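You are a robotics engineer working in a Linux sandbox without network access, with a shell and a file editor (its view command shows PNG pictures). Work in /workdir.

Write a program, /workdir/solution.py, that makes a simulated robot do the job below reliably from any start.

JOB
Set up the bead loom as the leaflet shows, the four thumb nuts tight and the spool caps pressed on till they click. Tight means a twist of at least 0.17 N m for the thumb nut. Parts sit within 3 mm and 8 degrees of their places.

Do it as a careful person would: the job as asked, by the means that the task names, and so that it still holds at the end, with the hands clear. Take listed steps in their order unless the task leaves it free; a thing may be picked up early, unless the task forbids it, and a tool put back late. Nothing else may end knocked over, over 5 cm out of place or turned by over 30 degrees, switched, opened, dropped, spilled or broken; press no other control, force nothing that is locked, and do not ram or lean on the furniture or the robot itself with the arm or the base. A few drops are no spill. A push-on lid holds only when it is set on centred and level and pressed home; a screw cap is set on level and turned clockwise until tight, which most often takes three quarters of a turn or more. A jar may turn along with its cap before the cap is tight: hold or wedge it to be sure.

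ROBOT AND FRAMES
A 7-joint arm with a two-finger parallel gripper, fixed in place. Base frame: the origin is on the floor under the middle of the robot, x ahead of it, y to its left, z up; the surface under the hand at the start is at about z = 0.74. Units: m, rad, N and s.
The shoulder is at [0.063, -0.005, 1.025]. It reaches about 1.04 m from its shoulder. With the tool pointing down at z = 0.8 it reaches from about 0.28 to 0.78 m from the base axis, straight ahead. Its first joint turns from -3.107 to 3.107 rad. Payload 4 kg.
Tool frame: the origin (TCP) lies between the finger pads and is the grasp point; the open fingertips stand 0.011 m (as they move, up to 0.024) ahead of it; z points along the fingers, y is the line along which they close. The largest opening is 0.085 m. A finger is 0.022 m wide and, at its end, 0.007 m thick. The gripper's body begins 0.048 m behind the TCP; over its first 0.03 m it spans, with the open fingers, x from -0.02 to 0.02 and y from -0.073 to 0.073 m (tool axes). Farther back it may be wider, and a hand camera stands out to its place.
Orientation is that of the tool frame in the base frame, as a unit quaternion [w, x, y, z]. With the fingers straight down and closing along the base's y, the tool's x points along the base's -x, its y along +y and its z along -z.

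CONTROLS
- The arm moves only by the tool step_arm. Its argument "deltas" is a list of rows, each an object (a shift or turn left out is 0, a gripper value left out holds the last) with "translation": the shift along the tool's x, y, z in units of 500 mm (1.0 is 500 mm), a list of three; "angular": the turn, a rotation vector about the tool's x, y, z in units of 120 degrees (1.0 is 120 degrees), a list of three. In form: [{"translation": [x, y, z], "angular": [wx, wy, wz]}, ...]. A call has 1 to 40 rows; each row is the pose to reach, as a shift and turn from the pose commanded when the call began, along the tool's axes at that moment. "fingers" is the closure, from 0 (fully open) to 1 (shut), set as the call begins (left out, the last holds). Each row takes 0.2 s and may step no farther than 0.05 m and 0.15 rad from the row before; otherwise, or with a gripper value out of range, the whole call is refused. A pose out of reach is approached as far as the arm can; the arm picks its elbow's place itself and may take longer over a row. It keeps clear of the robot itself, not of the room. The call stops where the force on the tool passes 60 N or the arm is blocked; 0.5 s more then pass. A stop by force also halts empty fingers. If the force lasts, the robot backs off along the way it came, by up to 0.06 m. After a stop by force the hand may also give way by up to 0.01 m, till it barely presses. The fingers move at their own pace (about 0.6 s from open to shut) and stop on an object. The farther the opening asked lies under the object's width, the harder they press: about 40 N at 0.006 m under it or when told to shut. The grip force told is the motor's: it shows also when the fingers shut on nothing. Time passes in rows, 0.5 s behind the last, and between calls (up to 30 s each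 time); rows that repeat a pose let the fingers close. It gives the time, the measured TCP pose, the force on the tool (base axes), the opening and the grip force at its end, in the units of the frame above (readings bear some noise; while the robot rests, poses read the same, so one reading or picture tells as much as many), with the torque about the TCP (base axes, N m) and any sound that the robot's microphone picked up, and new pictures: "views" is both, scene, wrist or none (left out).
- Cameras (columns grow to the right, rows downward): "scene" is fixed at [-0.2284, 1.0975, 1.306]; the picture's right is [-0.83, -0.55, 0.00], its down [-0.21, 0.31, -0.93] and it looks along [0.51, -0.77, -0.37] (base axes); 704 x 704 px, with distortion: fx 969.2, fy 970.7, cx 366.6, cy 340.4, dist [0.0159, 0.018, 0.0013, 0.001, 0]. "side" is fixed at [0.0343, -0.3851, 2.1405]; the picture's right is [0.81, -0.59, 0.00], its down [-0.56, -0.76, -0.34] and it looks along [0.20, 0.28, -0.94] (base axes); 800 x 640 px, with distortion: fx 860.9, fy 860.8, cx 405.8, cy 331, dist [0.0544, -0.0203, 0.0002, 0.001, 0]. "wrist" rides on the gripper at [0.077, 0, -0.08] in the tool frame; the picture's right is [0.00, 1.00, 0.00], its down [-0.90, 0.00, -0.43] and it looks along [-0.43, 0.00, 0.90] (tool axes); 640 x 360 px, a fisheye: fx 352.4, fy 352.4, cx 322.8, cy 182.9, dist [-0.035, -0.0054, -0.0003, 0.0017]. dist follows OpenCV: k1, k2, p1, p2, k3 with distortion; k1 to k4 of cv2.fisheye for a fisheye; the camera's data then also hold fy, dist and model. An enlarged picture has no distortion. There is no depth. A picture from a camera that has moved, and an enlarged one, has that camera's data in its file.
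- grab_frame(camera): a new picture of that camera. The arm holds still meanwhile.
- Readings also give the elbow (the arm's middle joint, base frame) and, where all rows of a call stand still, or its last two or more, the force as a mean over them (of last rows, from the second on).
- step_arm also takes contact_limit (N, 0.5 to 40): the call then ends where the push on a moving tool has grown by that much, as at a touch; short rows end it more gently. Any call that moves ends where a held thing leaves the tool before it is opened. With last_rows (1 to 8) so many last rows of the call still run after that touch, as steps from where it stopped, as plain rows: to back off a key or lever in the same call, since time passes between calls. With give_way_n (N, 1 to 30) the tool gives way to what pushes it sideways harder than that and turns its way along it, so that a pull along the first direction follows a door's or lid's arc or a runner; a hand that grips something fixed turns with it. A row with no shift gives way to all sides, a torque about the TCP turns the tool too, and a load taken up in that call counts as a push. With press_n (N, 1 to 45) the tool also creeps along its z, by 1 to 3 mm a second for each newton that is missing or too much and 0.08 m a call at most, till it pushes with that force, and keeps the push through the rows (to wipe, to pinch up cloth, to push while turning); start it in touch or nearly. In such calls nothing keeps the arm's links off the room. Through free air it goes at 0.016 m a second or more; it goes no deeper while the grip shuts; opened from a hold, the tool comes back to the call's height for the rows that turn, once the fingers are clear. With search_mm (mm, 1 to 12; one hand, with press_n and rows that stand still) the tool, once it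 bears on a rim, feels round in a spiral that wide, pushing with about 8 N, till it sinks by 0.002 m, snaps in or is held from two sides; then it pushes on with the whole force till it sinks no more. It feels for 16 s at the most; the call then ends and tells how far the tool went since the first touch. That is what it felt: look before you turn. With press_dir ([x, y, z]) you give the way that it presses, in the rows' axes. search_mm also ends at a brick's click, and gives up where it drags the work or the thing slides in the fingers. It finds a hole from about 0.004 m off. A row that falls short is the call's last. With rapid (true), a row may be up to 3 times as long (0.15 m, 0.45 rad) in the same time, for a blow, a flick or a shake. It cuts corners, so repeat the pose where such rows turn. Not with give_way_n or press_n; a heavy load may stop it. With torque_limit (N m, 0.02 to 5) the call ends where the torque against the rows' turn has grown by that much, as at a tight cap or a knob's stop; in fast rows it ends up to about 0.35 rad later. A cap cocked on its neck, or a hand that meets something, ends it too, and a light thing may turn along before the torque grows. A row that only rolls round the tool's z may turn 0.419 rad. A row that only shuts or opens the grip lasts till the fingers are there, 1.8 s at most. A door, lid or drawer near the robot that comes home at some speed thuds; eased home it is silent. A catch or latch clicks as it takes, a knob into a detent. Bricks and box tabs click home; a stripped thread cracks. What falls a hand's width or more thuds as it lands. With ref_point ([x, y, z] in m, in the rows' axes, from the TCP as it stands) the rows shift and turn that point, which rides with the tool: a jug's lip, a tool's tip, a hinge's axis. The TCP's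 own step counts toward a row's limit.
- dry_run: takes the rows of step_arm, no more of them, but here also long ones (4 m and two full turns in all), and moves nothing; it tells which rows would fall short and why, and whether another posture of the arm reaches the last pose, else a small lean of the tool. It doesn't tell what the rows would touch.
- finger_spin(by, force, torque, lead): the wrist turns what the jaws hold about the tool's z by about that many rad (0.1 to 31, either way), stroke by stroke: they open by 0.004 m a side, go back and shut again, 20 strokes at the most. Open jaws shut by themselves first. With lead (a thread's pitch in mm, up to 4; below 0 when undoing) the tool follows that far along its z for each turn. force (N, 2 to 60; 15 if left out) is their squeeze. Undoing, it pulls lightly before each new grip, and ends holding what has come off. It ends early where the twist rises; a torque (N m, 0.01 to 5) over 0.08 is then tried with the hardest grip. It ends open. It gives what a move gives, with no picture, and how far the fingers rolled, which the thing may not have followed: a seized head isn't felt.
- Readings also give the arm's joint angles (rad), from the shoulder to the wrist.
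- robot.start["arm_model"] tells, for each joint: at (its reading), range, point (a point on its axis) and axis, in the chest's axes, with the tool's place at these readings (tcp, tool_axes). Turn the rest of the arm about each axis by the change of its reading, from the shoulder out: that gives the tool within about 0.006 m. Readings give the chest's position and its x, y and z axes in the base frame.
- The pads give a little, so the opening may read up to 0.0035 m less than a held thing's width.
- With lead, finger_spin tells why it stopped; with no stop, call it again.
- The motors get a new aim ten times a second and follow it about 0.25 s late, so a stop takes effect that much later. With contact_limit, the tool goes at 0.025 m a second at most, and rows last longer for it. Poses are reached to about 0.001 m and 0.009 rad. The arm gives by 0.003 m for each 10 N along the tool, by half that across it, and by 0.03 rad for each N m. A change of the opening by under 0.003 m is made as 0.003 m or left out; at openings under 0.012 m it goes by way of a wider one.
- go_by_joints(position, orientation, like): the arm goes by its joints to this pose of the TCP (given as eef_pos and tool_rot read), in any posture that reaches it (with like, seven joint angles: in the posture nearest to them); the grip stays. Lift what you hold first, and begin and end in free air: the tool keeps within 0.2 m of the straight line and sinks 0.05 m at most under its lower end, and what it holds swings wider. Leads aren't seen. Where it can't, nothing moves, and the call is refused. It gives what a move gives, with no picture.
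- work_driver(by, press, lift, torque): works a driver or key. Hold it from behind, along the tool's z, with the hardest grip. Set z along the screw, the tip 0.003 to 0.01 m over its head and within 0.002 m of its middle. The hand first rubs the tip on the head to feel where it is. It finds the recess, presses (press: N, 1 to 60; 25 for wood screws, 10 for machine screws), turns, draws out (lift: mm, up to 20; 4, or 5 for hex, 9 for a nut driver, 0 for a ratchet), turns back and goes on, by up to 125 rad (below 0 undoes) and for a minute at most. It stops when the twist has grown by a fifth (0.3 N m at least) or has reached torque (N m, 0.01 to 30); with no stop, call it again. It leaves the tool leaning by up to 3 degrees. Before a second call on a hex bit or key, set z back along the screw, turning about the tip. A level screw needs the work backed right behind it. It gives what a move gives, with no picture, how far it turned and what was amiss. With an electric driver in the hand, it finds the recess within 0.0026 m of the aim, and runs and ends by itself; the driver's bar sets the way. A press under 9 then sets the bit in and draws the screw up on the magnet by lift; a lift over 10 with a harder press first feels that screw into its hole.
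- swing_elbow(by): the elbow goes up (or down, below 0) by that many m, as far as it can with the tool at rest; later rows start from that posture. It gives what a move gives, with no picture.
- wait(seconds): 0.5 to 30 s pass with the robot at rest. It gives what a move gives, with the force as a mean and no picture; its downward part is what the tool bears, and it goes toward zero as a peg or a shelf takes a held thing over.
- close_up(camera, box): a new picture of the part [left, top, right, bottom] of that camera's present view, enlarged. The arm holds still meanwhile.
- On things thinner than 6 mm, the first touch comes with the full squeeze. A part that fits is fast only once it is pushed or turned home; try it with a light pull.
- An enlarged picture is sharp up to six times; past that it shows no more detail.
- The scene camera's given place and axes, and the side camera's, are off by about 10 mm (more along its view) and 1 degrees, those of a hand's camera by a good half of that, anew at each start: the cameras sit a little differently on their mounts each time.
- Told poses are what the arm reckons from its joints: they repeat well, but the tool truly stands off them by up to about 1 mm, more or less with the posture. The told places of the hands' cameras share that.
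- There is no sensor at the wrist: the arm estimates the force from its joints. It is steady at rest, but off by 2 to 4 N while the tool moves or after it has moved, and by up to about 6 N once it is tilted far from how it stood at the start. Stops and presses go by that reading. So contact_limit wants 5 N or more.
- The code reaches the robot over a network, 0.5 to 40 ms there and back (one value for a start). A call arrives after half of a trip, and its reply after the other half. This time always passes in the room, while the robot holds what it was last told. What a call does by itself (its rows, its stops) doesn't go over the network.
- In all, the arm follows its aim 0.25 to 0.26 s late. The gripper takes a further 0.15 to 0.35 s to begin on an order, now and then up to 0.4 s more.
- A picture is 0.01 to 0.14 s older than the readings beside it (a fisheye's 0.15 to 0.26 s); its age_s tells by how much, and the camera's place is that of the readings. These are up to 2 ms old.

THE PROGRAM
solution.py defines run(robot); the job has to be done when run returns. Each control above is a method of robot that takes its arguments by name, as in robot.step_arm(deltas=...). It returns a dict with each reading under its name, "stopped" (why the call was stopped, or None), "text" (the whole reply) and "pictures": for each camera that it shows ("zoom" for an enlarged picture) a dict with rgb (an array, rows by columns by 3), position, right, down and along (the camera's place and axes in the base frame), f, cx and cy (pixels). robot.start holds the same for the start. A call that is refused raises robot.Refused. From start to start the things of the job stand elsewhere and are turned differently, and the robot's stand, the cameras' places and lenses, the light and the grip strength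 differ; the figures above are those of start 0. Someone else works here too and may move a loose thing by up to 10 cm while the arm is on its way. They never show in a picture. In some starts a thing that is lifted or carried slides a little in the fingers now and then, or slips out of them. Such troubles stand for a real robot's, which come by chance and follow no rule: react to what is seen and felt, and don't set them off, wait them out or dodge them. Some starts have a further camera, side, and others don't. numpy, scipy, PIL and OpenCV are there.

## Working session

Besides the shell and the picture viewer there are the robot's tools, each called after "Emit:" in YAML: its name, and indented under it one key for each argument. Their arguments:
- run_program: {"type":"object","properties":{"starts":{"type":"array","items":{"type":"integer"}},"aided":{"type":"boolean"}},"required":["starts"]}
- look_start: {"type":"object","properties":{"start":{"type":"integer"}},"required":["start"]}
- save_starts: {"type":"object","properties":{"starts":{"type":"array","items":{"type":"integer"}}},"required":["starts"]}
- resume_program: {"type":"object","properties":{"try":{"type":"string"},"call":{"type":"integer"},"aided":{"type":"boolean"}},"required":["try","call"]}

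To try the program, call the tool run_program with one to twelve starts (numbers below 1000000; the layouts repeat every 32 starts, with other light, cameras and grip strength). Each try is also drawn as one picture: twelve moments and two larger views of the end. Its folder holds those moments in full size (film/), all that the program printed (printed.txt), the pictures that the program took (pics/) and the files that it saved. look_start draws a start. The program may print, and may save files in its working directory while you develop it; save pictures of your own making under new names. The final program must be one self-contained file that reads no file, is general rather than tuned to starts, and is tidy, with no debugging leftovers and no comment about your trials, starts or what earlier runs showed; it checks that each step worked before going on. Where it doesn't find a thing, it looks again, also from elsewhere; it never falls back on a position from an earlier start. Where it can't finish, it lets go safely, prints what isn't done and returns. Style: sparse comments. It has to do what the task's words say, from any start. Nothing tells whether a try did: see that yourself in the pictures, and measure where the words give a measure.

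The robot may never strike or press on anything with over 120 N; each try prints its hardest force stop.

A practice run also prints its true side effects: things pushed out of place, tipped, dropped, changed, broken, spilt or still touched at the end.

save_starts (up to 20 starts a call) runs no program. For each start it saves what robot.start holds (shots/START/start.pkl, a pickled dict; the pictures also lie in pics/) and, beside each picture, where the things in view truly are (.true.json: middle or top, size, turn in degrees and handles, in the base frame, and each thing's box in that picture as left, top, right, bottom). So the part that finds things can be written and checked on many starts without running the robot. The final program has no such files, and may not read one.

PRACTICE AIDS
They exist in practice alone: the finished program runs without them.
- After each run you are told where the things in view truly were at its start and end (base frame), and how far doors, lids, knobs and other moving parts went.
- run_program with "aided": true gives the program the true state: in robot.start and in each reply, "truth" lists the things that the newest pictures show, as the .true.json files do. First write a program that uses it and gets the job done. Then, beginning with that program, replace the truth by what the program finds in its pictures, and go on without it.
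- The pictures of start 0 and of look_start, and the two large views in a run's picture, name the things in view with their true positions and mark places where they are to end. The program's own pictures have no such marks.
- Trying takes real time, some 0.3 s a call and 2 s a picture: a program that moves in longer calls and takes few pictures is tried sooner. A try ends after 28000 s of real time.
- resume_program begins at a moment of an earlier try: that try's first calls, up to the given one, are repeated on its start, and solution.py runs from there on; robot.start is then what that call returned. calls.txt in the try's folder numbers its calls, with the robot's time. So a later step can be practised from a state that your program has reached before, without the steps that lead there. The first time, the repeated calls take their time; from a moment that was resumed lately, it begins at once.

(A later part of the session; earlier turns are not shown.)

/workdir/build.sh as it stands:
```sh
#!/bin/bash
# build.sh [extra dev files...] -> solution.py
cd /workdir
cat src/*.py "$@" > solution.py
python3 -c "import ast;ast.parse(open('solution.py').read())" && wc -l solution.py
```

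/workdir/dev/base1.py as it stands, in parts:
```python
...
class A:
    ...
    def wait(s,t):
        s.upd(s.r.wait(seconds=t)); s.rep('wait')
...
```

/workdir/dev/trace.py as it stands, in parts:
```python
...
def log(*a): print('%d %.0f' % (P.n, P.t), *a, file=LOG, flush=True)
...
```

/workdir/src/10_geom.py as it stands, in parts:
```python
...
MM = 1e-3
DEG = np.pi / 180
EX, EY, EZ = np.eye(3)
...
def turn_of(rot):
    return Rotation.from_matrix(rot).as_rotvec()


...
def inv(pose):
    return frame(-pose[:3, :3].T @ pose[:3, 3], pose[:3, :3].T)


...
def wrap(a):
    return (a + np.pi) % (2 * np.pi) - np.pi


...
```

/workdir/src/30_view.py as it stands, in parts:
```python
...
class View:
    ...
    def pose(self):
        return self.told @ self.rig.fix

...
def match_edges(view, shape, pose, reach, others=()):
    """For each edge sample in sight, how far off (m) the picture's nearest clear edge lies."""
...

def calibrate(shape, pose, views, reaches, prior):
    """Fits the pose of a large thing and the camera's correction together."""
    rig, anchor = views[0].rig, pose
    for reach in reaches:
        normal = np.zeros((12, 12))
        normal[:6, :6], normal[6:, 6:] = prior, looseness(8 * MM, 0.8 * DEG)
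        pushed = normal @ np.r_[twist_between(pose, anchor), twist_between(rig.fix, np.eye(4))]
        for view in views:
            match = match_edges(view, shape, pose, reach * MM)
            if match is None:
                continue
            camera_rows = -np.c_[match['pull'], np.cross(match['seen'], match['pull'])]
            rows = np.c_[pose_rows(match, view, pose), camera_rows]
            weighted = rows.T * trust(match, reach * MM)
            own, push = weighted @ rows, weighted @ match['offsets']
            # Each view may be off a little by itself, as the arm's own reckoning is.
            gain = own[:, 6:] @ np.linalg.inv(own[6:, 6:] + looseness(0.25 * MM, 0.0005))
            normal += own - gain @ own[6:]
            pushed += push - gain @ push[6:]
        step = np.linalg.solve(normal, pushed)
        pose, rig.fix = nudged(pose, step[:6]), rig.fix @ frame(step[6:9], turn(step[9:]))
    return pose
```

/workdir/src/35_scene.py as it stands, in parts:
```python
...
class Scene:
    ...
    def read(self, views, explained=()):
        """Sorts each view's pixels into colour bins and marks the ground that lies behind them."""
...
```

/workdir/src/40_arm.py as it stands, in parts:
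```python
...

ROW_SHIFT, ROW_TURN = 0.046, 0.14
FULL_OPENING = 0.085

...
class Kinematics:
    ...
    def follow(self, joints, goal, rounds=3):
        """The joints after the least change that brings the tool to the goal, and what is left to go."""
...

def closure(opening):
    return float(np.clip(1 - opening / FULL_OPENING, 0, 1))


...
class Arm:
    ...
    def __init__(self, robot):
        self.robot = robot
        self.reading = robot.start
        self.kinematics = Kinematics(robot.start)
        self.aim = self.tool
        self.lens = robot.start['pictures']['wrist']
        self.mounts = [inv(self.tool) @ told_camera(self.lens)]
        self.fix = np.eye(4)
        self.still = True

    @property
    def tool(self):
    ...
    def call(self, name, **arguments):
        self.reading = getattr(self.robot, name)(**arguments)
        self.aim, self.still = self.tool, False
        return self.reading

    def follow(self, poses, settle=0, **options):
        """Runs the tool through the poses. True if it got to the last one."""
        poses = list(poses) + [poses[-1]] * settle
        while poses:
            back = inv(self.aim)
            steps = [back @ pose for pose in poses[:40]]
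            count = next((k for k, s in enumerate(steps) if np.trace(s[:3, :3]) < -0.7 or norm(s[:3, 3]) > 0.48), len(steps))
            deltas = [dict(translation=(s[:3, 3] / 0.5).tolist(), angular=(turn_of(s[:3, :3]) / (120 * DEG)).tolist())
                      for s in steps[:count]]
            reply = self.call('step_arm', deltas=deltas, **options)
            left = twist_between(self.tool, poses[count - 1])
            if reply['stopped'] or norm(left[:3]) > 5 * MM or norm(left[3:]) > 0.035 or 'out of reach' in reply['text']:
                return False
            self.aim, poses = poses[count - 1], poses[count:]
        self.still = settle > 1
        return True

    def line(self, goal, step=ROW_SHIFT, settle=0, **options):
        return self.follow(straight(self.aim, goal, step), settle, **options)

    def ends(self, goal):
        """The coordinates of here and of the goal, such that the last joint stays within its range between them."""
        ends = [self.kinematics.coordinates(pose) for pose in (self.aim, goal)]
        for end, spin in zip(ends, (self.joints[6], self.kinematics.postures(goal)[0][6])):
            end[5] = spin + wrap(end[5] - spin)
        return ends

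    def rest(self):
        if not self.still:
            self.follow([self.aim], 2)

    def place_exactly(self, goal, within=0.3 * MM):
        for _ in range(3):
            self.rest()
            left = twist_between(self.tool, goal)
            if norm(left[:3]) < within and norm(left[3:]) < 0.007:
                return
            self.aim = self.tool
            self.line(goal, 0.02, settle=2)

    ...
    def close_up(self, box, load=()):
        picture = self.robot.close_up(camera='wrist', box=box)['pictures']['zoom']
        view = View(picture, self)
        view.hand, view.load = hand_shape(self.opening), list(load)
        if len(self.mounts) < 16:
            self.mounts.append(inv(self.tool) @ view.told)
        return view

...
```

Emit:
run_program:
  starts: [0,1,2,3,4,28]

```text
start 0: the program ran to its end; ended at 6 s after 4 calls; force stops 0; side effects: none; picture: runs/018_start0/film.png
truly, at the start (base frame, m): loom bed middle [0.518, -0.02, 0.791], turned 75.0 degrees; loom cheek middle [0.643, 0.345, 0.748], turned -93.0 degrees; loom cheek middle [0.565, 0.335, 0.779], turned 90.0 degrees; loom cheek middle [0.548, 0.438, 0.749], turned 163.0 degrees; loom cheek middle [0.57, 0.214, 0.779], turned -51.0 degrees; warp roller middle [0.447, 0.29, 0.76], turned -180.0 degrees; spring bridge middle [0.565, -0.335, 0.757], turned -180.0 degrees; black thread spool middle [0.37, -0.403, 0.765], turned -62.0 degrees; teal seed bead tin middle [0.323, 0.194, 0.76], turned 142.0 degrees; warp roller middle [0.393, 0.29, 0.76], turned -180.0 degrees; spring bridge middle [0.511, -0.335, 0.757], turned -180.0 degrees; white thread spool middle [0.314, -0.476, 0.753], turned 178.0 degrees; red seed bead tin middle [0.321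, 0.383, 0.76], turned -150.0 degrees; thumb nut middle [0.44, -0.274, 0.757], turned -18.0 degrees; thumb nut middle [0.492, -0.247, 0.757], turned -89.0 degrees; thumb nut middle [0.454, -0.362, 0.757], turned 90.0 degrees
truly, at the end (base frame, m): loom bed middle [0.518, -0.02, 0.791], turned 75.0 degrees; loom cheek middle [0.643, 0.345, 0.748], turned -93.0 degrees; loom cheek middle [0.565, 0.335, 0.779], turned 90.0 degrees; loom cheek middle [0.548, 0.438, 0.749], turned 163.0 degrees; loom cheek middle [0.57, 0.214, 0.779], turned -51.0 degrees; warp roller middle [0.447, 0.29, 0.76], turned -180.0 degrees; spring bridge middle [0.565, -0.335, 0.757], turned -180.0 degrees; black thread spool middle [0.37, -0.403, 0.765], turned -62.0 degrees; teal seed bead tin middle [0.323, 0.194, 0.76], turned 142.0 degrees; warp roller middle [0.393, 0.29, 0.76], turned -180.0 degrees; spring bridge middle [0.511, -0.335, 0.757], turned -180.0 degrees; white thread spool middle [0.314, -0.476, 0.753], turned 178.0 degrees; red seed bead tin middle [0.321, 0.383, 0.76], turned -150.0 degrees; thumb nut middle [0.44, -0.274, 0.757], turned -18.0 degrees; thumb nut middle [0.492, -0.247, 0.757], turned -89.0 degrees; thumb nut middle [0.454, -0.362, 0.757], turned 90.0 degrees
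31.9 0.0 [32.4, 31.9, 32.1]

start 1: the program ran to its end; ended at 6 s after 4 calls; force stops 0; side effects: none; picture: runs/018_start1/film.png
truly, at the start (base frame, m): loom bed middle [0.565, -0.002, 0.791], turned -96.0 degrees; loom cheek middle [0.432, 0.404, 0.779], turned 21.0 degrees; loom cheek middle [0.779, 0.314, 0.77], turned 50.0 degrees; loom cheek middle [0.411, 0.219, 0.779], turned -25.0 degrees; loom cheek middle [0.691, 0.212, 0.77], turned -90.0 degrees; warp roller middle [0.491, 0.312, 0.76], turned 179.0 degrees; spring bridge middle [0.597, -0.367, 0.757], turned 84.0 degrees; black thread spool middle [0.45, -0.36, 0.765], turned 84.0 degrees; teal seed bead tin middle [0.559, 0.359, 0.76], turned -60.0 degrees; warp roller middle [0.437, 0.314, 0.76], turned 179.0 degrees; spring bridge middle [0.52, -0.319, 0.757], turned -89.0 degrees; white thread spool middle [0.563, -0.453, 0.756], turned 177.0 degrees; red seed bead tin middle [0.359, 0.394, 0.76], turned -89.0 degrees; thumb nut middle [0.504, -0.252, 0.757], turned 90.0 degrees; thumb nut middle [0.502, -0.21, 0.748], turned -29.0 degrees; thumb nut middle [0.454, -0.274, 0.757], turned 77.0 degrees
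truly, at the end (base frame, m): loom bed middle [0.565, -0.002, 0.791], turned -96.0 degrees; loom cheek middle [0.432, 0.404, 0.779], turned 21.0 degrees; loom cheek middle [0.779, 0.314, 0.77], turned 50.0 degrees; loom cheek middle [0.411, 0.219, 0.779], turned -25.0 degrees; loom cheek middle [0.691, 0.212, 0.77], turned -90.0 degrees; warp roller middle [0.491, 0.312, 0.76], turned 179.0 degrees; spring bridge middle [0.597, -0.367, 0.757], turned 84.0 degrees; black thread spool middle [0.45, -0.36, 0.765], turned 84.0 degrees; teal seed bead tin middle [0.559, 0.359, 0.76], turned -60.0 degrees; warp roller middle [0.437, 0.314, 0.76], turned 179.0 degrees; spring bridge middle [0.52, -0.319, 0.757], turned -89.0 degrees; white thread spool middle [0.563, -0.453, 0.756], turned 177.0 degrees; red seed bead tin middle [0.359, 0.394, 0.76], turned -89.0 degrees; thumb nut middle [0.504, -0.252, 0.757], turned 90.0 degrees; thumb nut middle [0.502, -0.21, 0.748], turned -29.0 degrees; thumb nut middle [0.454, -0.274, 0.757], turned 77.0 degrees
24.6 0.0 [24.4, 23.8, 24.3]

start 2: the program ran to its end; ended at 6 s after 4 calls; force stops 0; side effects: none; picture: runs/018_start2/film.png
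truly, at the start (base frame, m): loom bed middle [0.509, -0.057, 0.791], turned 138.0 degrees; loom cheek middle [0.571, 0.271, 0.779], turned -72.0 degrees; loom cheek middle [0.615, 0.285, 0.779], turned 90.0 degrees; loom cheek middle [0.337, 0.248, 0.77], turned -91.0 degrees; loom cheek middle [0.737, 0.232, 0.77], turned 118.0 degrees; warp roller middle [0.533, 0.198, 0.76], turned -69.0 degrees; spring bridge middle [0.615, -0.385, 0.757], turned -180.0 degrees; black thread spool middle [0.454, -0.483, 0.765], turned 39.0 degrees; teal seed bead tin middle [0.372, 0.355, 0.756], turned -27.0 degrees; warp roller middle [0.443, 0.24, 0.76], turned -180.0 degrees; spring bridge middle [0.561, -0.385, 0.757], turned -180.0 degrees; white thread spool middle [0.639, -0.515, 0.753], turned -178.0 degrees; red seed bead tin middle [0.384, 0.285, 0.76], turned 90.0 degrees; thumb nut middle [0.505, -0.421, 0.757], turned -30.0 degrees; thumb nut middle [0.504, -0.357, 0.757], turned 90.0 degrees; thumb nut middle [0.452, -0.387, 0.757], turned 21.0 degrees
truly, at the end (base frame, m): loom bed middle [0.509, -0.057, 0.791], turned 138.0 degrees; loom cheek middle [0.571, 0.271, 0.779], turned -72.0 degrees; loom cheek middle [0.615, 0.285, 0.779], turned 90.0 degrees; loom cheek middle [0.337, 0.248, 0.77], turned -91.0 degrees; loom cheek middle [0.737, 0.232, 0.77], turned 118.0 degrees; warp roller middle [0.533, 0.198, 0.76], turned -69.0 degrees; spring bridge middle [0.615, -0.385, 0.757], turned -180.0 degrees; black thread spool middle [0.454, -0.483, 0.765], turned 39.0 degrees; teal seed bead tin middle [0.372, 0.355, 0.756], turned -27.0 degrees; warp roller middle [0.443, 0.24, 0.76], turned -180.0 degrees; spring bridge middle [0.561, -0.385, 0.757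], turned -180.0 degrees; white thread spool middle [0.639, -0.515, 0.753], turned -178.0 degrees; red seed bead tin middle [0.384, 0.285, 0.76], turned 90.0 degrees; thumb nut middle [0.505, -0.421, 0.757], turned -30.0 degrees; thumb nut middle [0.504, -0.357, 0.757], turned 90.0 degrees; thumb nut middle [0.452, -0.387, 0.757], turned 21.0 degrees
35.0 0.0 [35.4, 35.1, 34.9]

start 3: the program ran to its end; ended at 6 s after 4 calls; force stops 0; side effects: none; picture: runs/018_start3/film.png
truly, at the start (base frame, m): loom bed middle [0.481, 0.058, 0.791], turned -142.0 degrees; loom cheek middle [0.64, 0.539, 0.749], turned -1.0 degrees; loom cheek middle [0.745, 0.447, 0.77], turned 135.0 degrees; loom cheek middle [0.401, 0.34, 0.779], turned 112.0 degrees; loom cheek middle [0.673, 0.251, 0.77], turned -16.0 degrees; warp roller middle [0.538, 0.317, 0.76], turned -35.0 degrees; spring bridge middle [0.619, -0.235, 0.757], turned -177.0 degrees; black thread spool middle [0.366, -0.316, 0.765], turned -170.0 degrees; teal seed bead tin middle [0.557, 0.5, 0.757], turned 5.0 degrees; warp roller middle [0.443, 0.39, 0.76], turned -180.0 degrees; spring bridge middle [0.565, -0.238, 0.757], turned -177.0 degrees; white thread spool middle [0.552, -0.342, 0.765], turned -23.0 degrees; red seed bead tin middle [0.568, 0.435, 0.76], turned 141.0 degrees; thumb nut middle [0.504, -0.159, 0.757], turned 93.0 degrees; thumb nut middle [0.526, -0.214, 0.757], turned -67.0 degrees; thumb nut middle [0.51, -0.268, 0.757], turned 93.0 degrees
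truly, at the end (base frame, m): loom bed middle [0.481, 0.058, 0.791], turned -142.0 degrees; loom cheek middle [0.64, 0.539, 0.749], turned -1.0 degrees; loom cheek middle [0.745, 0.447, 0.77], turned 135.0 degrees; loom cheek middle [0.401, 0.34, 0.779], turned 112.0 degrees; loom cheek middle [0.673, 0.251, 0.77], turned -16.0 degrees; warp roller middle [0.538, 0.317, 0.76], turned -35.0 degrees; spring bridge middle [0.619, -0.235, 0.757], turned -177.0 degrees; black thread spool middle [0.366, -0.316, 0.765], turned -170.0 degrees; teal seed bead tin middle [0.557, 0.5, 0.757], turned 5.0 degrees; warp roller middle [0.443, 0.39, 0.76], turned -180.0 degrees; spring bridge middle [0.565, -0.238, 0.757], turned -177.0 degrees; white thread spool middle [0.552, -0.342, 0.765], turned -23.0 degrees; red seed bead tin middle [0.568, 0.435, 0.76], turned 141.0 degrees; thumb nut middle [0.504, -0.159, 0.757], turned 93.0 degrees; thumb nut middle [0.526, -0.214, 0.757], turned -67.0 degrees; thumb nut middle [0.51, -0.268, 0.757], turned 93.0 degrees
20.2 0.0 [20.8, 20.6, 20.6]

start 4: the program ran to its end; ended at 6 s after 4 calls; force stops 0; side effects: none; picture: runs/018_start4/film.png
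truly, at the start (base frame, m): loom bed middle [0.64, 0.08, 0.791], turned -90.0 degrees; loom cheek middle [0.568, 0.482, 0.779], turned 175.0 degrees; loom cheek middle [0.758, 0.246, 0.77], turned 37.0 degrees; loom cheek middle [0.653, 0.487, 0.779], turned 7.0 degrees; loom cheek middle [0.842, 0.353, 0.77], turned -160.0 degrees; warp roller middle [0.525, 0.258, 0.751], turned 87.0 degrees; spring bridge middle [0.715, -0.235, 0.757], turned 180.0 degrees; black thread spool middle [0.422, -0.3, 0.753], turned -92.0 degrees; teal seed bead tin middle [0.484, 0.345, 0.76], turned 90.0 degrees; warp roller middle [0.543, 0.39, 0.76], turned 180.0 degrees; spring bridge middle [0.606, -0.252, 0.757], turned 99.0 degrees; white thread spool middle [0.463, -0.197, 0.765], turned -54.0 degrees; red seed bead tin middle [0.47, 0.449, 0.76], turned 68.0 degrees; thumb nut middle [0.587, -0.113, 0.751], turned -66.0 degrees; thumb nut middle [0.555, -0.191, 0.757], turned -72.0 degrees; thumb nut middle [0.666, -0.115, 0.751], turned 38.0 degrees
truly, at the end (base frame, m): loom bed middle [0.64, 0.08, 0.791], turned -90.0 degrees; loom cheek middle [0.568, 0.482, 0.779], turned 175.0 degrees; loom cheek middle [0.758, 0.246, 0.77], turned 37.0 degrees; loom cheek middle [0.653, 0.487, 0.779], turned 7.0 degrees; loom cheek middle [0.842, 0.353, 0.77], turned -160.0 degrees; warp roller middle [0.525, 0.258, 0.751], turned 87.0 degrees; spring bridge middle [0.715, -0.235, 0.757], turned 180.0 degrees; black thread spool middle [0.422, -0.3, 0.753], turned -92.0 degrees; teal seed bead tin middle [0.484, 0.345, 0.76], turned 90.0 degrees; warp roller middle [0.543, 0.39, 0.76], turned 180.0 degrees; spring bridge middle [0.606, -0.252, 0.757], turned 99.0 degrees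; white thread spool middle [0.463, -0.197, 0.765], turned -54.0 degrees; red seed bead tin middle [0.47, 0.449, 0.76], turned 68.0 degrees; thumb nut middle [0.587, -0.113, 0.751], turned -66.0 degrees; thumb nut middle [0.555, -0.191, 0.757], turned -72.0 degrees; thumb nut middle [0.666, -0.115, 0.751], turned 38.0 degrees
18.2 0.0 [17.6, 17.6, 17.8]

start 28: the program ran to its end; ended at 6 s after 4 calls; force stops 0; side effects: none; picture: runs/018_start28/film.png
truly, at the start (base frame, m): loom bed middle [0.433, 0.035, 0.791], turned 178.0 degrees; loom cheek middle [0.374, 0.445, 0.779], turned -7.0 degrees; loom cheek middle [0.595, 0.185, 0.77], turned 36.0 degrees; loom cheek middle [0.52, 0.398, 0.779], turned 131.0 degrees; loom cheek middle [0.635, 0.277, 0.77], turned -172.0 degrees; warp roller middle [0.447, 0.353, 0.76], turned -179.0 degrees; spring bridge middle [0.583, -0.338, 0.757], turned 37.0 degrees; black thread spool middle [0.305, -0.321, 0.765], turned 169.0 degrees; teal seed bead tin middle [0.289, 0.291, 0.757], turned -30.0 degrees; warp roller middle [0.393, 0.352, 0.76], turned -179.0 degrees; spring bridge middle [0.511, -0.285, 0.757], turned -180.0 degrees; white thread spool middle [0.348, -0.197, 0.765], turned -179.0 degrees; red seed bead tin middle [0.374, 0.242, 0.757], turned -95.0 degrees; thumb nut middle [0.499, -0.13, 0.748], turned 75.0 degrees; thumb nut middle [0.472, -0.245, 0.757], turned -162.0 degrees; thumb nut middle [0.454, -0.312, 0.757], turned 90.0 degrees
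truly, at the end (base frame, m): loom bed middle [0.433, 0.035, 0.791], turned 178.0 degrees; loom cheek middle [0.374, 0.445, 0.779], turned -7.0 degrees; loom cheek middle [0.595, 0.185, 0.77], turned 36.0 degrees; loom cheek middle [0.52, 0.398, 0.779], turned 131.0 degrees; loom cheek middle [0.635, 0.277, 0.77], turned -172.0 degrees; warp roller middle [0.447, 0.353, 0.76], turned -179.0 degrees; spring bridge middle [0.583, -0.338, 0.757], turned 37.0 degrees; black thread spool middle [0.305, -0.321, 0.765], turned 169.0 degrees; teal seed bead tin middle [0.289, 0.291, 0.757], turned -30.0 degrees; warp roller middle [0.393, 0.352, 0.76], turned -179.0 degrees; spring bridge middle [0.511, -0.285, 0.757], turned -180.0 degrees; white thread spool middle [0.348, -0.197, 0.765], turned -179.0 degrees; red seed bead tin middle [0.374, 0.242, 0.757], turned -95.0 degrees; thumb nut middle [0.499, -0.13, 0.748], turned 75.0 degrees; thumb nut middle [0.472, -0.245, 0.757], turned -162.0 degrees; thumb nut middle [0.454, -0.312, 0.757], turned 90.0 degrees
19.0 0.0 [19.6, 18.9, 20.1]
```

```bash
cd /workdir
cat > /tmp/x.py <<'EOF'
def experiment(robot):
    def yaw():
        robot.close_up(camera='wrist', box=[250, 120, 400, 270])
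        return [t['yaw'] % 360 for t in (robot.truth or []) if 'nut' in t['name'] and t['centre'][2] > .8][0]
    def step(roll=0, z=0, n=1, **o):
        return robot.step_arm(deltas=[dict(angular=[0, 0, roll * k / n / (120 * DEG)], translation=[0, 0, z * k / n / .5]) for k in range(1, n + 1)], **o)
    step(-1.0, n=3)
    for rep in range(4):
        step(fingers=1.0); step(-1.5, n=8); log('loosened', yaw()); step(fingers=closure(.036)); step(fingers=1.0); T = []
        for k in range(26):
            r = step(.08); T.append((yaw(), r['wrist_torque'][2]))
        log('ramp', T)
        step(fingers=closure(.036)); step(-.58, n=2)
    step(-1.5, n=4); T = [step(.08)['wrist_torque'][2] for k in range(26)]; log('free', T)
EOF
./build.sh dev/trace.py /tmp/x.py
```

```text
1900 solution.py
```

Emit:
resume_program:
  try: "016_start28"
  call: 385
  aided: true

```text
start 28: the program ran to its end; ended at 694 s after 264 calls; force stops 0; side effects: none; picture: runs/019_start28/film.png
truly, at the start (base frame, m): loom bed middle [0.433, 0.035, 0.791], turned 178.0 degrees; loom cheek middle [0.374, 0.445, 0.779], turned -7.0 degrees; loom cheek middle [0.595, 0.185, 0.77], turned 36.0 degrees; loom cheek middle [0.52, 0.398, 0.779], turned 131.0 degrees; loom cheek middle [0.635, 0.277, 0.77], turned -172.0 degrees; warp roller middle [0.447, 0.353, 0.76], turned -179.0 degrees; spring bridge middle [0.583, -0.338, 0.757], turned 37.0 degrees; black thread spool middle [0.305, -0.321, 0.765], turned 169.0 degrees; teal seed bead tin middle [0.289, 0.291, 0.757], turned -30.0 degrees; warp roller middle [0.393, 0.352, 0.76], turned -179.0 degrees; spring bridge middle [0.511, -0.285, 0.757], turned -180.0 degrees; white thread spool middle [0.348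, -0.197, 0.765], turned -179.0 degrees; red seed bead tin middle [0.374, 0.242, 0.757], turned -95.0 degrees; thumb nut middle [0.499, -0.13, 0.748], turned 75.0 degrees; thumb nut middle [0.472, -0.245, 0.757], turned -162.0 degrees; thumb nut middle [0.454, -0.312, 0.757], turned 90.0 degrees
truly, at the end (base frame, m): loom bed middle [0.433, 0.035, 0.791], turned 178.0 degrees; loom cheek middle [0.56, 0.081, 0.789], turned -2.0 degrees; loom cheek middle [0.556, -0.019, 0.789], turned -2.0 degrees; loom cheek middle [0.307, -0.009, 0.789], turned 178.0 degrees; loom cheek middle [0.311, 0.09, 0.789], turned 178.0 degrees; warp roller middle [0.296, 0.042, 0.807], turned 178.0 degrees; spring bridge middle [0.549, 0.031, 0.827], turned 178.0 degrees; black thread spool middle [0.305, -0.321, 0.765], turned 169.0 degrees; teal seed bead tin middle [0.288, 0.291, 0.757], turned -30.0 degrees; warp roller middle [0.57, 0.03, 0.807], turned 178.0 degrees; spring bridge middle [0.319, 0.04, 0.827], turned -2.0 degrees; white thread spool middle [0.348, -0.197, 0.765], turned -179.0 degrees; red seed bead tin middle [0.373, 0.242, 0.757], turned -95.0 degrees; thumb nut middle [0.499, -0.13, 0.748], turned 75.0 degrees; thumb nut middle [0.472, -0.245, 0.757], turned -162.0 degrees; thumb nut middle [0.32, 0.09, 0.839], turned -179.0 degrees
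```

```bash
cd /workdir; f=$(ls -d runs/* | tail -1)/log.txt; cat $f | sed 's/\.0,/,/g' | cut -c1-600
```

```text
4 553 loosened 182.0
58 577 ramp [(182, 0.19), (182, 0.1), (182, 0.05), (182, 0.13), (182, 0.22), (182, 0.09), (182, 0.03), (182, -0.08), (182, 0.1), (182, 0.13), (182, 0.0), (182, -0.04), (182, -0.06), (182, 0.07), (182, 0.11), (182, 0.12), (182, 0.02), (182, 0.08), (182, 0.03), (182, 0.11), (182, 0.12), (182, 0.03), (182, -0.07), (182, 0.02), (182, 0.21), (181, 0.04)]
63 583 loosened 182.0
117 609 ramp [(182, 0.16), (182, -0.06), (182, 0.06), (182, 0.04), (182, 0.03), (182, -0.06), (182, -0.02), (182, -0.01), (182, 0.07), (182, 0.07), (182, 0.07), (182, 0.1), (182, 0.0), (181, 0.17), (181, 0.1), (181, 0.11), (182, 0.05), (182, -0.23), (182, -0.05), (182, 0.0), (182, 0.07), (182, 0.1), (182, 0.08), (182, 0.15), (182, 0.18), (181, 0.14)]
122 614 loosened 182.0
176 641 ramp [(182, 0.1), (182, 0.0), (182, 0.01), (182, 0.16), (182, 0.23), (182, 0.08), (182, 0.13), (181, 0.09), (181, 0.06), (181, 0.04), (181, 0.13), (181, -0.04), (181, 0.02), (181, 0.11), (181, 0.09), (181, 0.06), (181, -0.05), (181, -0.28), (181, -0.1), (181, 0.15), (181, 0.14), (181, 0.12), (181, 0.08), (181, 0.16), (181, 0.13), (181, 0.12)]
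181 647 loosened 182.0
235 670 ramp [(182, 0.17), (182, 0.11), (182, 0.08), (182, 0.22), (182, 0.23), (181, 0.09), (181, 0.14), (181, -0.02), (181, 0.02), (181, 0.07), (181, 0.1), (181, 0.0), (181, 0.05), (181, 0.06), (181, 0.16), (181, 0.12), (181, 0.05), (181, -0.08), (181, 0.07), (181, 0.18), (181, 0.07), (181, 0.07), (181, -0.02), (181, 0.17), (181, 0.12), (181, 0.05)]
264 694 free [0.11, 0.02, 0.06, -0.03, -0.1, -0.09, -0.11, -0.09, 0.01, 0.01, 0.07, -0.04, -0.01, 0.06, 0.05, -0.12, -0.17, 0.07, 0.02, -0.11, -0.06, -0.13, -0.03, 0, -0.05, -0.06]
264 694 cpu 2
```

```bash
cd /workdir; cat > /tmp/x.py <<'EOF'
def experiment(robot):
    def yaw():
        robot.close_up(camera='wrist', box=[250, 120, 400, 270])
        return [t['yaw'] % 360 for t in (robot.truth or []) if 'nut' in t['name'] and t['centre'][2] > .8][0]
    def step(roll=0, z=0, n=1, **o):
        return robot.step_arm(deltas=[dict(angular=[0, 0, roll * k / n / (120 * DEG)], translation=[0, 0, z * k / n / .5]) for k in range(1, n + 1)], **o)
    step(-2.0, z=.0003, n=6)
    for f in (closure(.0235), closure(.0235), closure(.022), closure(.0205), 1.0, 1.0):
        T = [step(.08)['wrist_torque'][2] for k in range(20)]; log('free', T, '%.3f' % np.mean(T)); step(-1.6, n=5)
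        r = step(fingers=f); T = []; log('grip', r['finger_force'], r['opening'], r['contact_force'])
        for k in range(20):
            r = step(.08); T.append((yaw(), r['wrist_torque'][2]))
        log('ramp', T, '%.3f' % np.mean(T, 0)[1], r['finger_force'])
        step(fingers=closure(.036)); step(-1.6, n=5)
EOF
./build.sh dev/trace.py /tmp/x.py
```

```text
1900 solution.py
```

Emit:
resume_program:
  try: "016_start28"
  call: 373
  aided: true

```text
start 28: the program ran to its end; ended at 757 s after 385 calls; force stops 0; side effects: none; picture: runs/020_start28/film.png
truly, at the start (base frame, m): loom bed middle [0.433, 0.035, 0.791], turned 178.0 degrees; loom cheek middle [0.374, 0.445, 0.779], turned -7.0 degrees; loom cheek middle [0.595, 0.185, 0.77], turned 36.0 degrees; loom cheek middle [0.52, 0.398, 0.779], turned 131.0 degrees; loom cheek middle [0.635, 0.277, 0.77], turned -172.0 degrees; warp roller middle [0.447, 0.353, 0.76], turned -179.0 degrees; spring bridge middle [0.583, -0.338, 0.757], turned 37.0 degrees; black thread spool middle [0.305, -0.321, 0.765], turned 169.0 degrees; teal seed bead tin middle [0.289, 0.291, 0.757], turned -30.0 degrees; warp roller middle [0.393, 0.352, 0.76], turned -179.0 degrees; spring bridge middle [0.511, -0.285, 0.757], turned -180.0 degrees; white thread spool middle [0.348, -0.197, 0.765], turned -179.0 degrees; red seed bead tin middle [0.374, 0.242, 0.757], turned -95.0 degrees; thumb nut middle [0.499, -0.13, 0.748], turned 75.0 degrees; thumb nut middle [0.472, -0.245, 0.757], turned -162.0 degrees; thumb nut middle [0.454, -0.312, 0.757], turned 90.0 degrees
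truly, at the end (base frame, m): loom bed middle [0.433, 0.036, 0.791], turned 178.0 degrees; loom cheek middle [0.56, 0.081, 0.789], turned -2.0 degrees; loom cheek middle [0.556, -0.019, 0.789], turned -2.0 degrees; loom cheek middle [0.306, -0.009, 0.789], turned 178.0 degrees; loom cheek middle [0.311, 0.091, 0.789], turned 178.0 degrees; warp roller middle [0.296, 0.043, 0.807], turned 178.0 degrees; spring bridge middle [0.549, 0.031, 0.827], turned 178.0 degrees; black thread spool middle [0.305, -0.321, 0.765], turned 169.0 degrees; teal seed bead tin middle [0.288, 0.291, 0.757], turned -30.0 degrees; warp roller middle [0.57, 0.029, 0.807], turned 178.0 degrees; spring bridge middle [0.319, 0.04, 0.827], turned -2.0 degrees; white thread spool middle [0.348, -0.197, 0.765], turned -179.0 degrees; red seed bead tin middle [0.373, 0.242, 0.757], turned -95.0 degrees; thumb nut middle [0.499, -0.13, 0.748], turned 75.0 degrees; thumb nut middle [0.472, -0.245, 0.757], turned -162.0 degrees; thumb nut middle [0.32, 0.09, 0.839], turned -175.0 degrees
```

```bash
cd /workdir; f=$(ls -d runs/* | tail -1)/log.txt; cat $f | sed 's/\.0,/,/g' | cut -c1-600
```

```text
21 543 free [-0.06, -0.05, -0.16, -0.04, -0.06, -0.03, -0.13, -0.09, -0.06, -0.1, -0.05, 0.02, -0.01, 0.01, -0.07, -0.12, -0.1, -0.1, -0.02, -0.08] -0.065
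23 546 grip 17.3 0.0248 [-1.3, 2.2, 0.9]
63 563 ramp [(308, 0.0), (303, -0.03), (298, -0.05), (294, 0.03), (289, 0.13), (285, -0.04), (280, -0.02), (275, -0.01), (271, 0.0), (266, 0.02), (261, -0.08), (257, 0.04), (252, 0.0), (247, -0.01), (243, 0.01), (238, -0.08), (233, -0.02), (229, -0.08), (224, 0.02), (220, -0.04)] -0.011 23.2
85 582 free [-0.05, -0.02, -0.04, -0.11, 0, 0, -0.06, 0.05, 0.03, -0.06, -0.17, -0.1, -0.05, -0.13, -0.03, -0.08, -0.12, -0.14, -0.03, -0.09] -0.060
87 584 grip 18.2 0.0248 [-3.1, 3.1, 0.5]
127 602 ramp [(215, 0.02), (211, -0.04), (206, 0.02), (204, -0.03), (204, -0.05), (204, 0.08), (204, 0.01), (204, 0.06), (204, 0.11), (203, 0.1), (203, -0.01), (203, -0.01), (203, -0.02), (203, 0.14), (203, 0.06), (203, -0.09), (203, 0.01), (203, 0.03), (203, 0.0), (203, 0.03)] 0.021 23.2
149 620 free [-0.01, 0, -0.01, -0.05, 0.01, -0.02, 0.02, -0.05, -0.1, -0.05, -0.13, -0.03, -0.1, 0.02, -0.1, -0.07, -0.12, -0.13, -0.11, 0.01] -0.051
151 623 grip 18.2 0.0248 [-0.6, 1.4, 1.4]
191 639 ramp [(203, 0.04), (203, -0.05), (203, 0.06), (203, 0.2), (200, 0.03), (199, 0.02), (199, 0.0), (199, -0.1), (199, -0.05), (199, -0.01), (199, 0.0), (199, 0.01), (199, -0.08), (199, 0.03), (199, 0.07), (199, 0.03), (199, 0.01), (199, -0.06), (199, 0.01), (199, 0.09)] 0.013 18.3
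213 658 free [0.01, -0.04, -0.07, -0.08, -0.07, -0.14, -0.04, -0.01, -0.1, -0.07, -0.04, 0.03, 0.04, 0.08, 0.01, -0.08, 0.04, -0.08, -0.08, -0.13] -0.041
215 661 grip 17.8 0.0248 [-1.4, 2.5, -0.2]
255 677 ramp [(199, 0.1), (199, 0.14), (199, 0.06), (199, 0.1), (199, 0.14), (198, 0.11), (198, 0.05), (198, 0.07), (198, -0.06), (198, 0.09), (198, 0.09), (198, 0.02), (198, 0.0), (198, 0.07), (198, 0.2), (198, 0.11), (198, -0.02), (198, 0.0), (198, 0.14), (198, 0.21)] 0.081 18.0
277 695 free [0, 0, 0.1, -0.04, -0.04, 0.04, 0.06, -0.1, -0.1, 0.04, 0.01, -0.15, -0.08, -0.16, -0.03, -0.03, -0.06, -0.07, 0.02, -0.02] -0.031
279 698 grip 23.1 0.0248 [-2.5, 1.2, 1.7]
319 715 ramp [(198, 0.07), (198, 0.17), (198, -0.04), (198, 0.09), (198, 0.18), (198, 0.09), (198, 0.2), (198, 0.11), (198, 0.06), (198, 0.16), (198, 0.18), (198, 0.09), (197, 0.11), (197, 0.04), (197, 0.01), (197, 0.09), (197, 0.09), (197, -0.02), (197, -0.06), (197, 0.03)] 0.083 24.0
341 733 free [-0.01, 0.06, -0.09, -0.05, -0.06, -0.09, -0.06, -0.06, -0.06, 0, 0.03, -0.1, -0.15, 0.02, -0.11, -0.07, -0.03, -0.12, -0.02, 0.0] -0.049
343 736 grip 23.8 0.0244 [-2.1, 2.2, 0.2]
383 753 ramp [(197, 0.0), (195, 0.03), (193, 0.16), (190, 0.09), (188, 0.08), (187, 0.05), (187, 0.2), (187, 0.13), (187, 0.08), (187, 0.13), (187, 0.03), (187, 0.13), (187, 0.17), (187, 0.1), (187, 0.12), (186, 0.02), (185, 0.06), (185, 0.12), (185, 0.07), (185, 0.01)] 0.089 24.0
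385 757 cpu 3
```

```bash
cd /workdir; cat > /tmp/x.py <<'EOF'
def experiment(robot):
    def yaw():
        robot.close_up(camera='wrist', box=[250, 120, 400, 270])
        return [(t['yaw'] % 360, t['centre']) for t in (robot.truth or []) if 'nut' in t['name'] and t['centre'][2] > .8][0]
    def step(roll=0, z=0, n=1, x=0, y=0, **o):
        return robot.step_arm(deltas=[dict(angular=[0, 0, roll * k / n / (120 * DEG)], translation=[x * k / n / .5, y * k / n / .5, z * k / n / .5]) for k in range(1, n + 1)], **o)
    def show(name, r): log(name, yaw(), r['finger_force'], r['opening'], r['contact_force'], r['wrist_torque'][2], r['eef_pos'])
    OPEN = closure(.036)
    step(-2.5, n=7)
    for name, n in (('fast', 7), ('fast', 7), ('fast', 7), ('mid', 18), ('mid', 18), ('slow', 40)):
        step(fingers=1.0); show(name, step(2.5, n=n)); step(fingers=OPEN); step(-2.5, n=7)
    for z in (.002, -.002, -.004):
        step(z=z); step(fingers=1.0); show('z %s' % z, step(2.5, n=7)); step(fingers=OPEN); step(-2.5, n=7); step(z=-z)
    for k in range(2):
        show('closing', step(2.5, n=7, fingers=1.0)); step(fingers=OPEN); step(-2.5, n=7)
    for w, f in ((.012, 20), (.012, 32), (.012, 45), (0, 45)):
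        step(z=-.013); step(fingers=closure(w)); step(z=.004)
        r = robot.step_arm(deltas=[{}] * 10, press_n=f); show('pressed', r)
        show('top %s %s' % (w, f), step(1.5, n=12, press_n=f)); 
        z = robot.wait(seconds=.5)['eef_pos'][2]; step(z=-.02); step(-1.5, n=4, fingers=OPEN); z = robot.wait(seconds=.5)['eef_pos'][2]; step(z=z - .8595)
EOF
./build.sh dev/trace.py /tmp/x.py
```

```text
1906 solution.py
```

Emit:
resume_program:
  try: "016_start28"
  call: 385
  aided: true

```text
start 28: the program ran to its end; ended at 705 s after 108 calls; force stops 0; side effects: none; picture: runs/021_start28/film.png
truly, at the start (base frame, m): loom bed middle [0.433, 0.035, 0.791], turned 178.0 degrees; loom cheek middle [0.374, 0.445, 0.779], turned -7.0 degrees; loom cheek middle [0.595, 0.185, 0.77], turned 36.0 degrees; loom cheek middle [0.52, 0.398, 0.779], turned 131.0 degrees; loom cheek middle [0.635, 0.277, 0.77], turned -172.0 degrees; warp roller middle [0.447, 0.353, 0.76], turned -179.0 degrees; spring bridge middle [0.583, -0.338, 0.757], turned 37.0 degrees; black thread spool middle [0.305, -0.321, 0.765], turned 169.0 degrees; teal seed bead tin middle [0.289, 0.291, 0.757], turned -30.0 degrees; warp roller middle [0.393, 0.352, 0.76], turned -179.0 degrees; spring bridge middle [0.511, -0.285, 0.757], turned -180.0 degrees; white thread spool middle [0.348, -0.197, 0.765], turned -179.0 degrees; red seed bead tin middle [0.374, 0.242, 0.757], turned -95.0 degrees; thumb nut middle [0.499, -0.13, 0.748], turned 75.0 degrees; thumb nut middle [0.472, -0.245, 0.757], turned -162.0 degrees; thumb nut middle [0.454, -0.312, 0.757], turned 90.0 degrees
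truly, at the end (base frame, m): loom bed middle [0.432, 0.036, 0.791], turned 178.0 degrees; loom cheek middle [0.559, 0.081, 0.789], turned -2.0 degrees; loom cheek middle [0.555, -0.019, 0.789], turned -2.0 degrees; loom cheek middle [0.305, -0.009, 0.789], turned 177.0 degrees; loom cheek middle [0.31, 0.091, 0.789], turned 177.0 degrees; warp roller middle [0.295, 0.043, 0.807], turned 178.0 degrees; spring bridge middle [0.548, 0.032, 0.827], turned 178.0 degrees; black thread spool middle [0.305, -0.321, 0.765], turned 169.0 degrees; teal seed bead tin middle [0.288, 0.291, 0.757], turned -30.0 degrees; warp roller middle [0.569, 0.03, 0.807], turned 178.0 degrees; spring bridge middle [0.318, 0.04, 0.827], turned -3.0 degrees; white thread spool middle [0.348, -0.197, 0.765], turned -179.0 degrees; red seed bead tin middle [0.373, 0.242, 0.757], turned -95.0 degrees; thumb nut middle [0.499, -0.13, 0.748], turned 75.0 degrees; thumb nut middle [0.472, -0.245, 0.757], turned -162.0 degrees; thumb nut middle [0.319, 0.091, 0.839], turned 117.0 degrees
```

```bash
cd /workdir; f=$(ls -d runs/* | tail -1)/log.txt; cat $f | sed 's/\.0,/,/g' | cut -c1-300
```

```text
4 556 fast (164, [0.32, 0.089, 0.839]) 24.3 0.0248 [-1.8, 1.7, -0.5] -0.03 [0.3205, 0.0896, 0.8585]
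9 564 fast (155, [0.32, 0.089, 0.839]) 23.9 0.0248 [-1.2, 1.1, 0.5] -0.05 [0.3203, 0.0898, 0.8584]
14 571 fast (148, [0.319, 0.089, 0.839]) 23.9 0.0244 [-2.8, 1.2, -2.7] 0.0 [0.3202, 0.0894, 0.8587]
19 583 mid (140, [0.32, 0.09, 0.839]) 23.6 0.0248 [0.4, 0.1, -1.2] -0.13 [0.3206, 0.0895, 0.8583]
24 593 mid (134, [0.32, 0.09, 0.839]) 23.6 0.0248 [-1.1, 0.2, -1.3] -0.06 [0.3207, 0.0894, 0.8585]
29 608 slow (133, [0.319, 0.091, 0.839]) 23.4 0.0248 [0.9, 1.4, -2.8] 0.08 [0.3207, 0.0897, 0.8583]
35 617 z 0.002 (122, [0.319, 0.09, 0.839]) 23.6 0.0248 [-2.2, -1.8, -0.8] -0.02 [0.3197, 0.0898, 0.8578]
42 625 z -0.002 (122, [0.319, 0.09, 0.839]) 24.3 0.0248 [-1.8, -1.1, 0.3] -0.02 [0.3198, 0.0899, 0.8612]
49 634 z -0.004 (122, [0.319, 0.09, 0.839]) 23.9 0.0248 [-2.7, -3.1, -0.1] -0.04 [0.3196, 0.0895, 0.8634]
54 642 closing (119, [0.319, 0.091, 0.839]) 23.6 0.0248 [-1.4, 0.4, -1.7] -0.29 [0.3204, 0.0899, 0.8583]
58 648 closing (117, [0.319, 0.09, 0.839]) 24.3 0.0248 [-0.3, -0.4, 1.0] 0.0 [0.3204, 0.0898, 0.8589]
65 657 pressed (117, [0.319, 0.09, 0.839]) 0.9 0.0125 [-2.2, -2.9, 22.0] -0.12 [0.3212, 0.0895, 0.8709]
67 660 top 0.012 20 (117, [0.319, 0.091, 0.839]) 0.2 0.0119 [-5.1, 3.5, 19.8] 0.02 [0.3196, 0.0906, 0.8709]
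77 670 pressed (117, [0.319, 0.091, 0.839]) 1.1 0.0125 [-2.9, -3, 31.6] -0.13 [0.3211, 0.09, 0.8711]
79 673 top 0.012 32 (117, [0.319, 0.091, 0.839]) 0.8 0.0125 [-6.2, 0.6, 32.8] 0.12 [0.3209, 0.0922, 0.8709]
89 684 pressed (117, [0.319, 0.091, 0.839]) 6.1 0.0096 [-5.6, -5.5, 46.6] 0.04 [0.3204, 0.0897, 0.8712]
90 685    ! step_arm stopped in row 3: the held thing left the tool; the commanded pose is now the measured one F [2.8, 0.5, 1.5] w 0.0125
91 685 top 0.012 45 (117, [0.319, 0.091, 0.839]) 0.1 0.0125 [2.8, 0.5, 1.5] 0.0 [0.3197, 0.0908, 0.8712]
101 696 pressed (117, [0.319, 0.091, 0.839]) 14.4 0.0 [-4.9, -4.6, 43.2] 0.04 [0.3201, 0.0904, 0.8708]
103 699 top 0 45 (117, [0.319, 0.091, 0.839]) 13.7 0.0 [-3.8, -2.9, 44.6] 0.21 [0.3196, 0.0922, 0.8708]
108 704 cpu 1
```

```bash
cd /workdir
python3 - <<'EOF'
import re
def sub(path, old, new, count=1):
    s = open(path).read(); assert old in s, (path, old); open(path, 'w').write(s.replace(old, new, count))
A = 'src/40_arm.py'
sub(A, "ROW_SHIFT, ROW_TURN = 0.046, 0.14\n", "ROW_SHIFT, ROW_TURN, ROW_ROLL = 0.046, 0.14, 0.4\n")
sub(A, """def closure(opening):""", """def yaw_of(pose):
    return np.arctan2(pose[1, 0], pose[0, 0])


def row_of(shift, rot):
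    return dict(translation=(np.asarray(shift) / 0.5).tolist(), angular=(np.asarray(rot) / (120 * DEG)).tolist())


def closure(opening):""")
sub(A, """            deltas = [dict(translation=(s[:3, 3] / 0.5).tolist(), angular=(turn_of(s[:3, :3]) / (120 * DEG)).tolist())
                      for s in steps[:count]]
            reply = self.call('step_arm', deltas=deltas, **options)
""", """            reply = self.call('step_arm', deltas=[row_of(s[:3, 3], turn_of(s[:3, :3])) for s in steps[:count]], **options)
""")
sub(A, """    def ends(self, goal):""", """    def roll(self, by, sink=0.0, **options):
        \"\"\"Rolls the tool quickly about its axis, clockwise as it looks. Tells how far it got.\"\"\"
        count, start = int(abs(by) / ROW_ROLL) + 1, self.tool
        shares = np.arange(1, count + 1) / count
        self.call('step_arm', deltas=[row_of(share * sink * EZ, share * by * EZ) for share in shares], **options)
        return by / 2 + wrap(yaw_of(inv(start) @ self.tool) - by / 2)

    def ends(self, goal):""")
sub(A, """        if not self.still:
            self.follow([self.aim], 2)
""", """        if not self.still:
            self.follow([self.aim], 2)
        self.aim = self.tool
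""")
sub(A, """            self.aim = self.tool
            self.line(goal, 0.02, settle=2)""", """            self.line(goal, 0.02, settle=2)""")
sub(A, """        self.aim, self.still = self.tool, False
        return self.reading""", """        self.aim, self.still = self.tool, False
        self.clicks += 'click' in self.reading['text']
        return self.reading""")
sub(A, """        self.still = True

    @property""", """        self.still, self.clicks = True, 0

    @property""")
V = 'src/30_view.py'
sub(V, "def calibrate(shape, pose, views, reaches, prior):", "def calibrate(shape, pose, views, reaches, prior, riders=()):")
sub(V, """            match = match_edges(view, shape, pose, reach * MM)
            if match is None:
                continue""", """            match = match_edges(view, shape, pose, reach * MM, [(rider, pose @ seat) for rider, seat in riders])
            if match is None:
                continue""")
EOF
grep -n "settle_bed" -A16 src/35_scene.py | head -30
```

```text
189:    def settle_bed(self, pose, views):
190-        """Calibrates the camera on the bed and tells its two long sides apart."""
191-        marks = apply(pose, BED_SHAPE.patches[:, :3])
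192-        views = [view for view in views if view.inside(view.project(marks)).mean() > 0.15]
193-        self.read(views)
194-        outlines = [copy.copy(view) for view in views]
195-        for view in outlines:
196-            wood = (self.evidence[PLAIN, view.bins, COLOURS.index('wood')] > 0.1).astype(np.uint8)
197-            view.rgb = cv2.merge([cv2.medianBlur(60 + 100 * wood, 9)] * 3)
198-        pose = calibrate(bed_board(6.0, 0.0).done(), pose, outlines, [30, 30, 20, 20, 14, 14, 10, 10, 7, 7, 5, 3], ON_TABLE)
199-        pose = calibrate(BED_SHAPE, pose, views, [3, 3, 2, 2, 1.5], ON_TABLE)
200-        pose = max((pose, pose @ frame(rot=turn(EZ * np.pi))), key=lambda p: edge_support(BED_SHAPE, p, views)[0])
201-        self.bed = calibrate(BED_SHAPE, frame([*pose[:2, 3], TABLE], pose[:3, :3]), views, [1.5, 1, 1, 0.6, 0.6, 0.4, 0.4], ON_TABLE)
202-        return edge_support(BED_SHAPE, self.bed, views)[0]
203-
204-    def find_leaflet(self, views):
205-        self.leaflet = None
```

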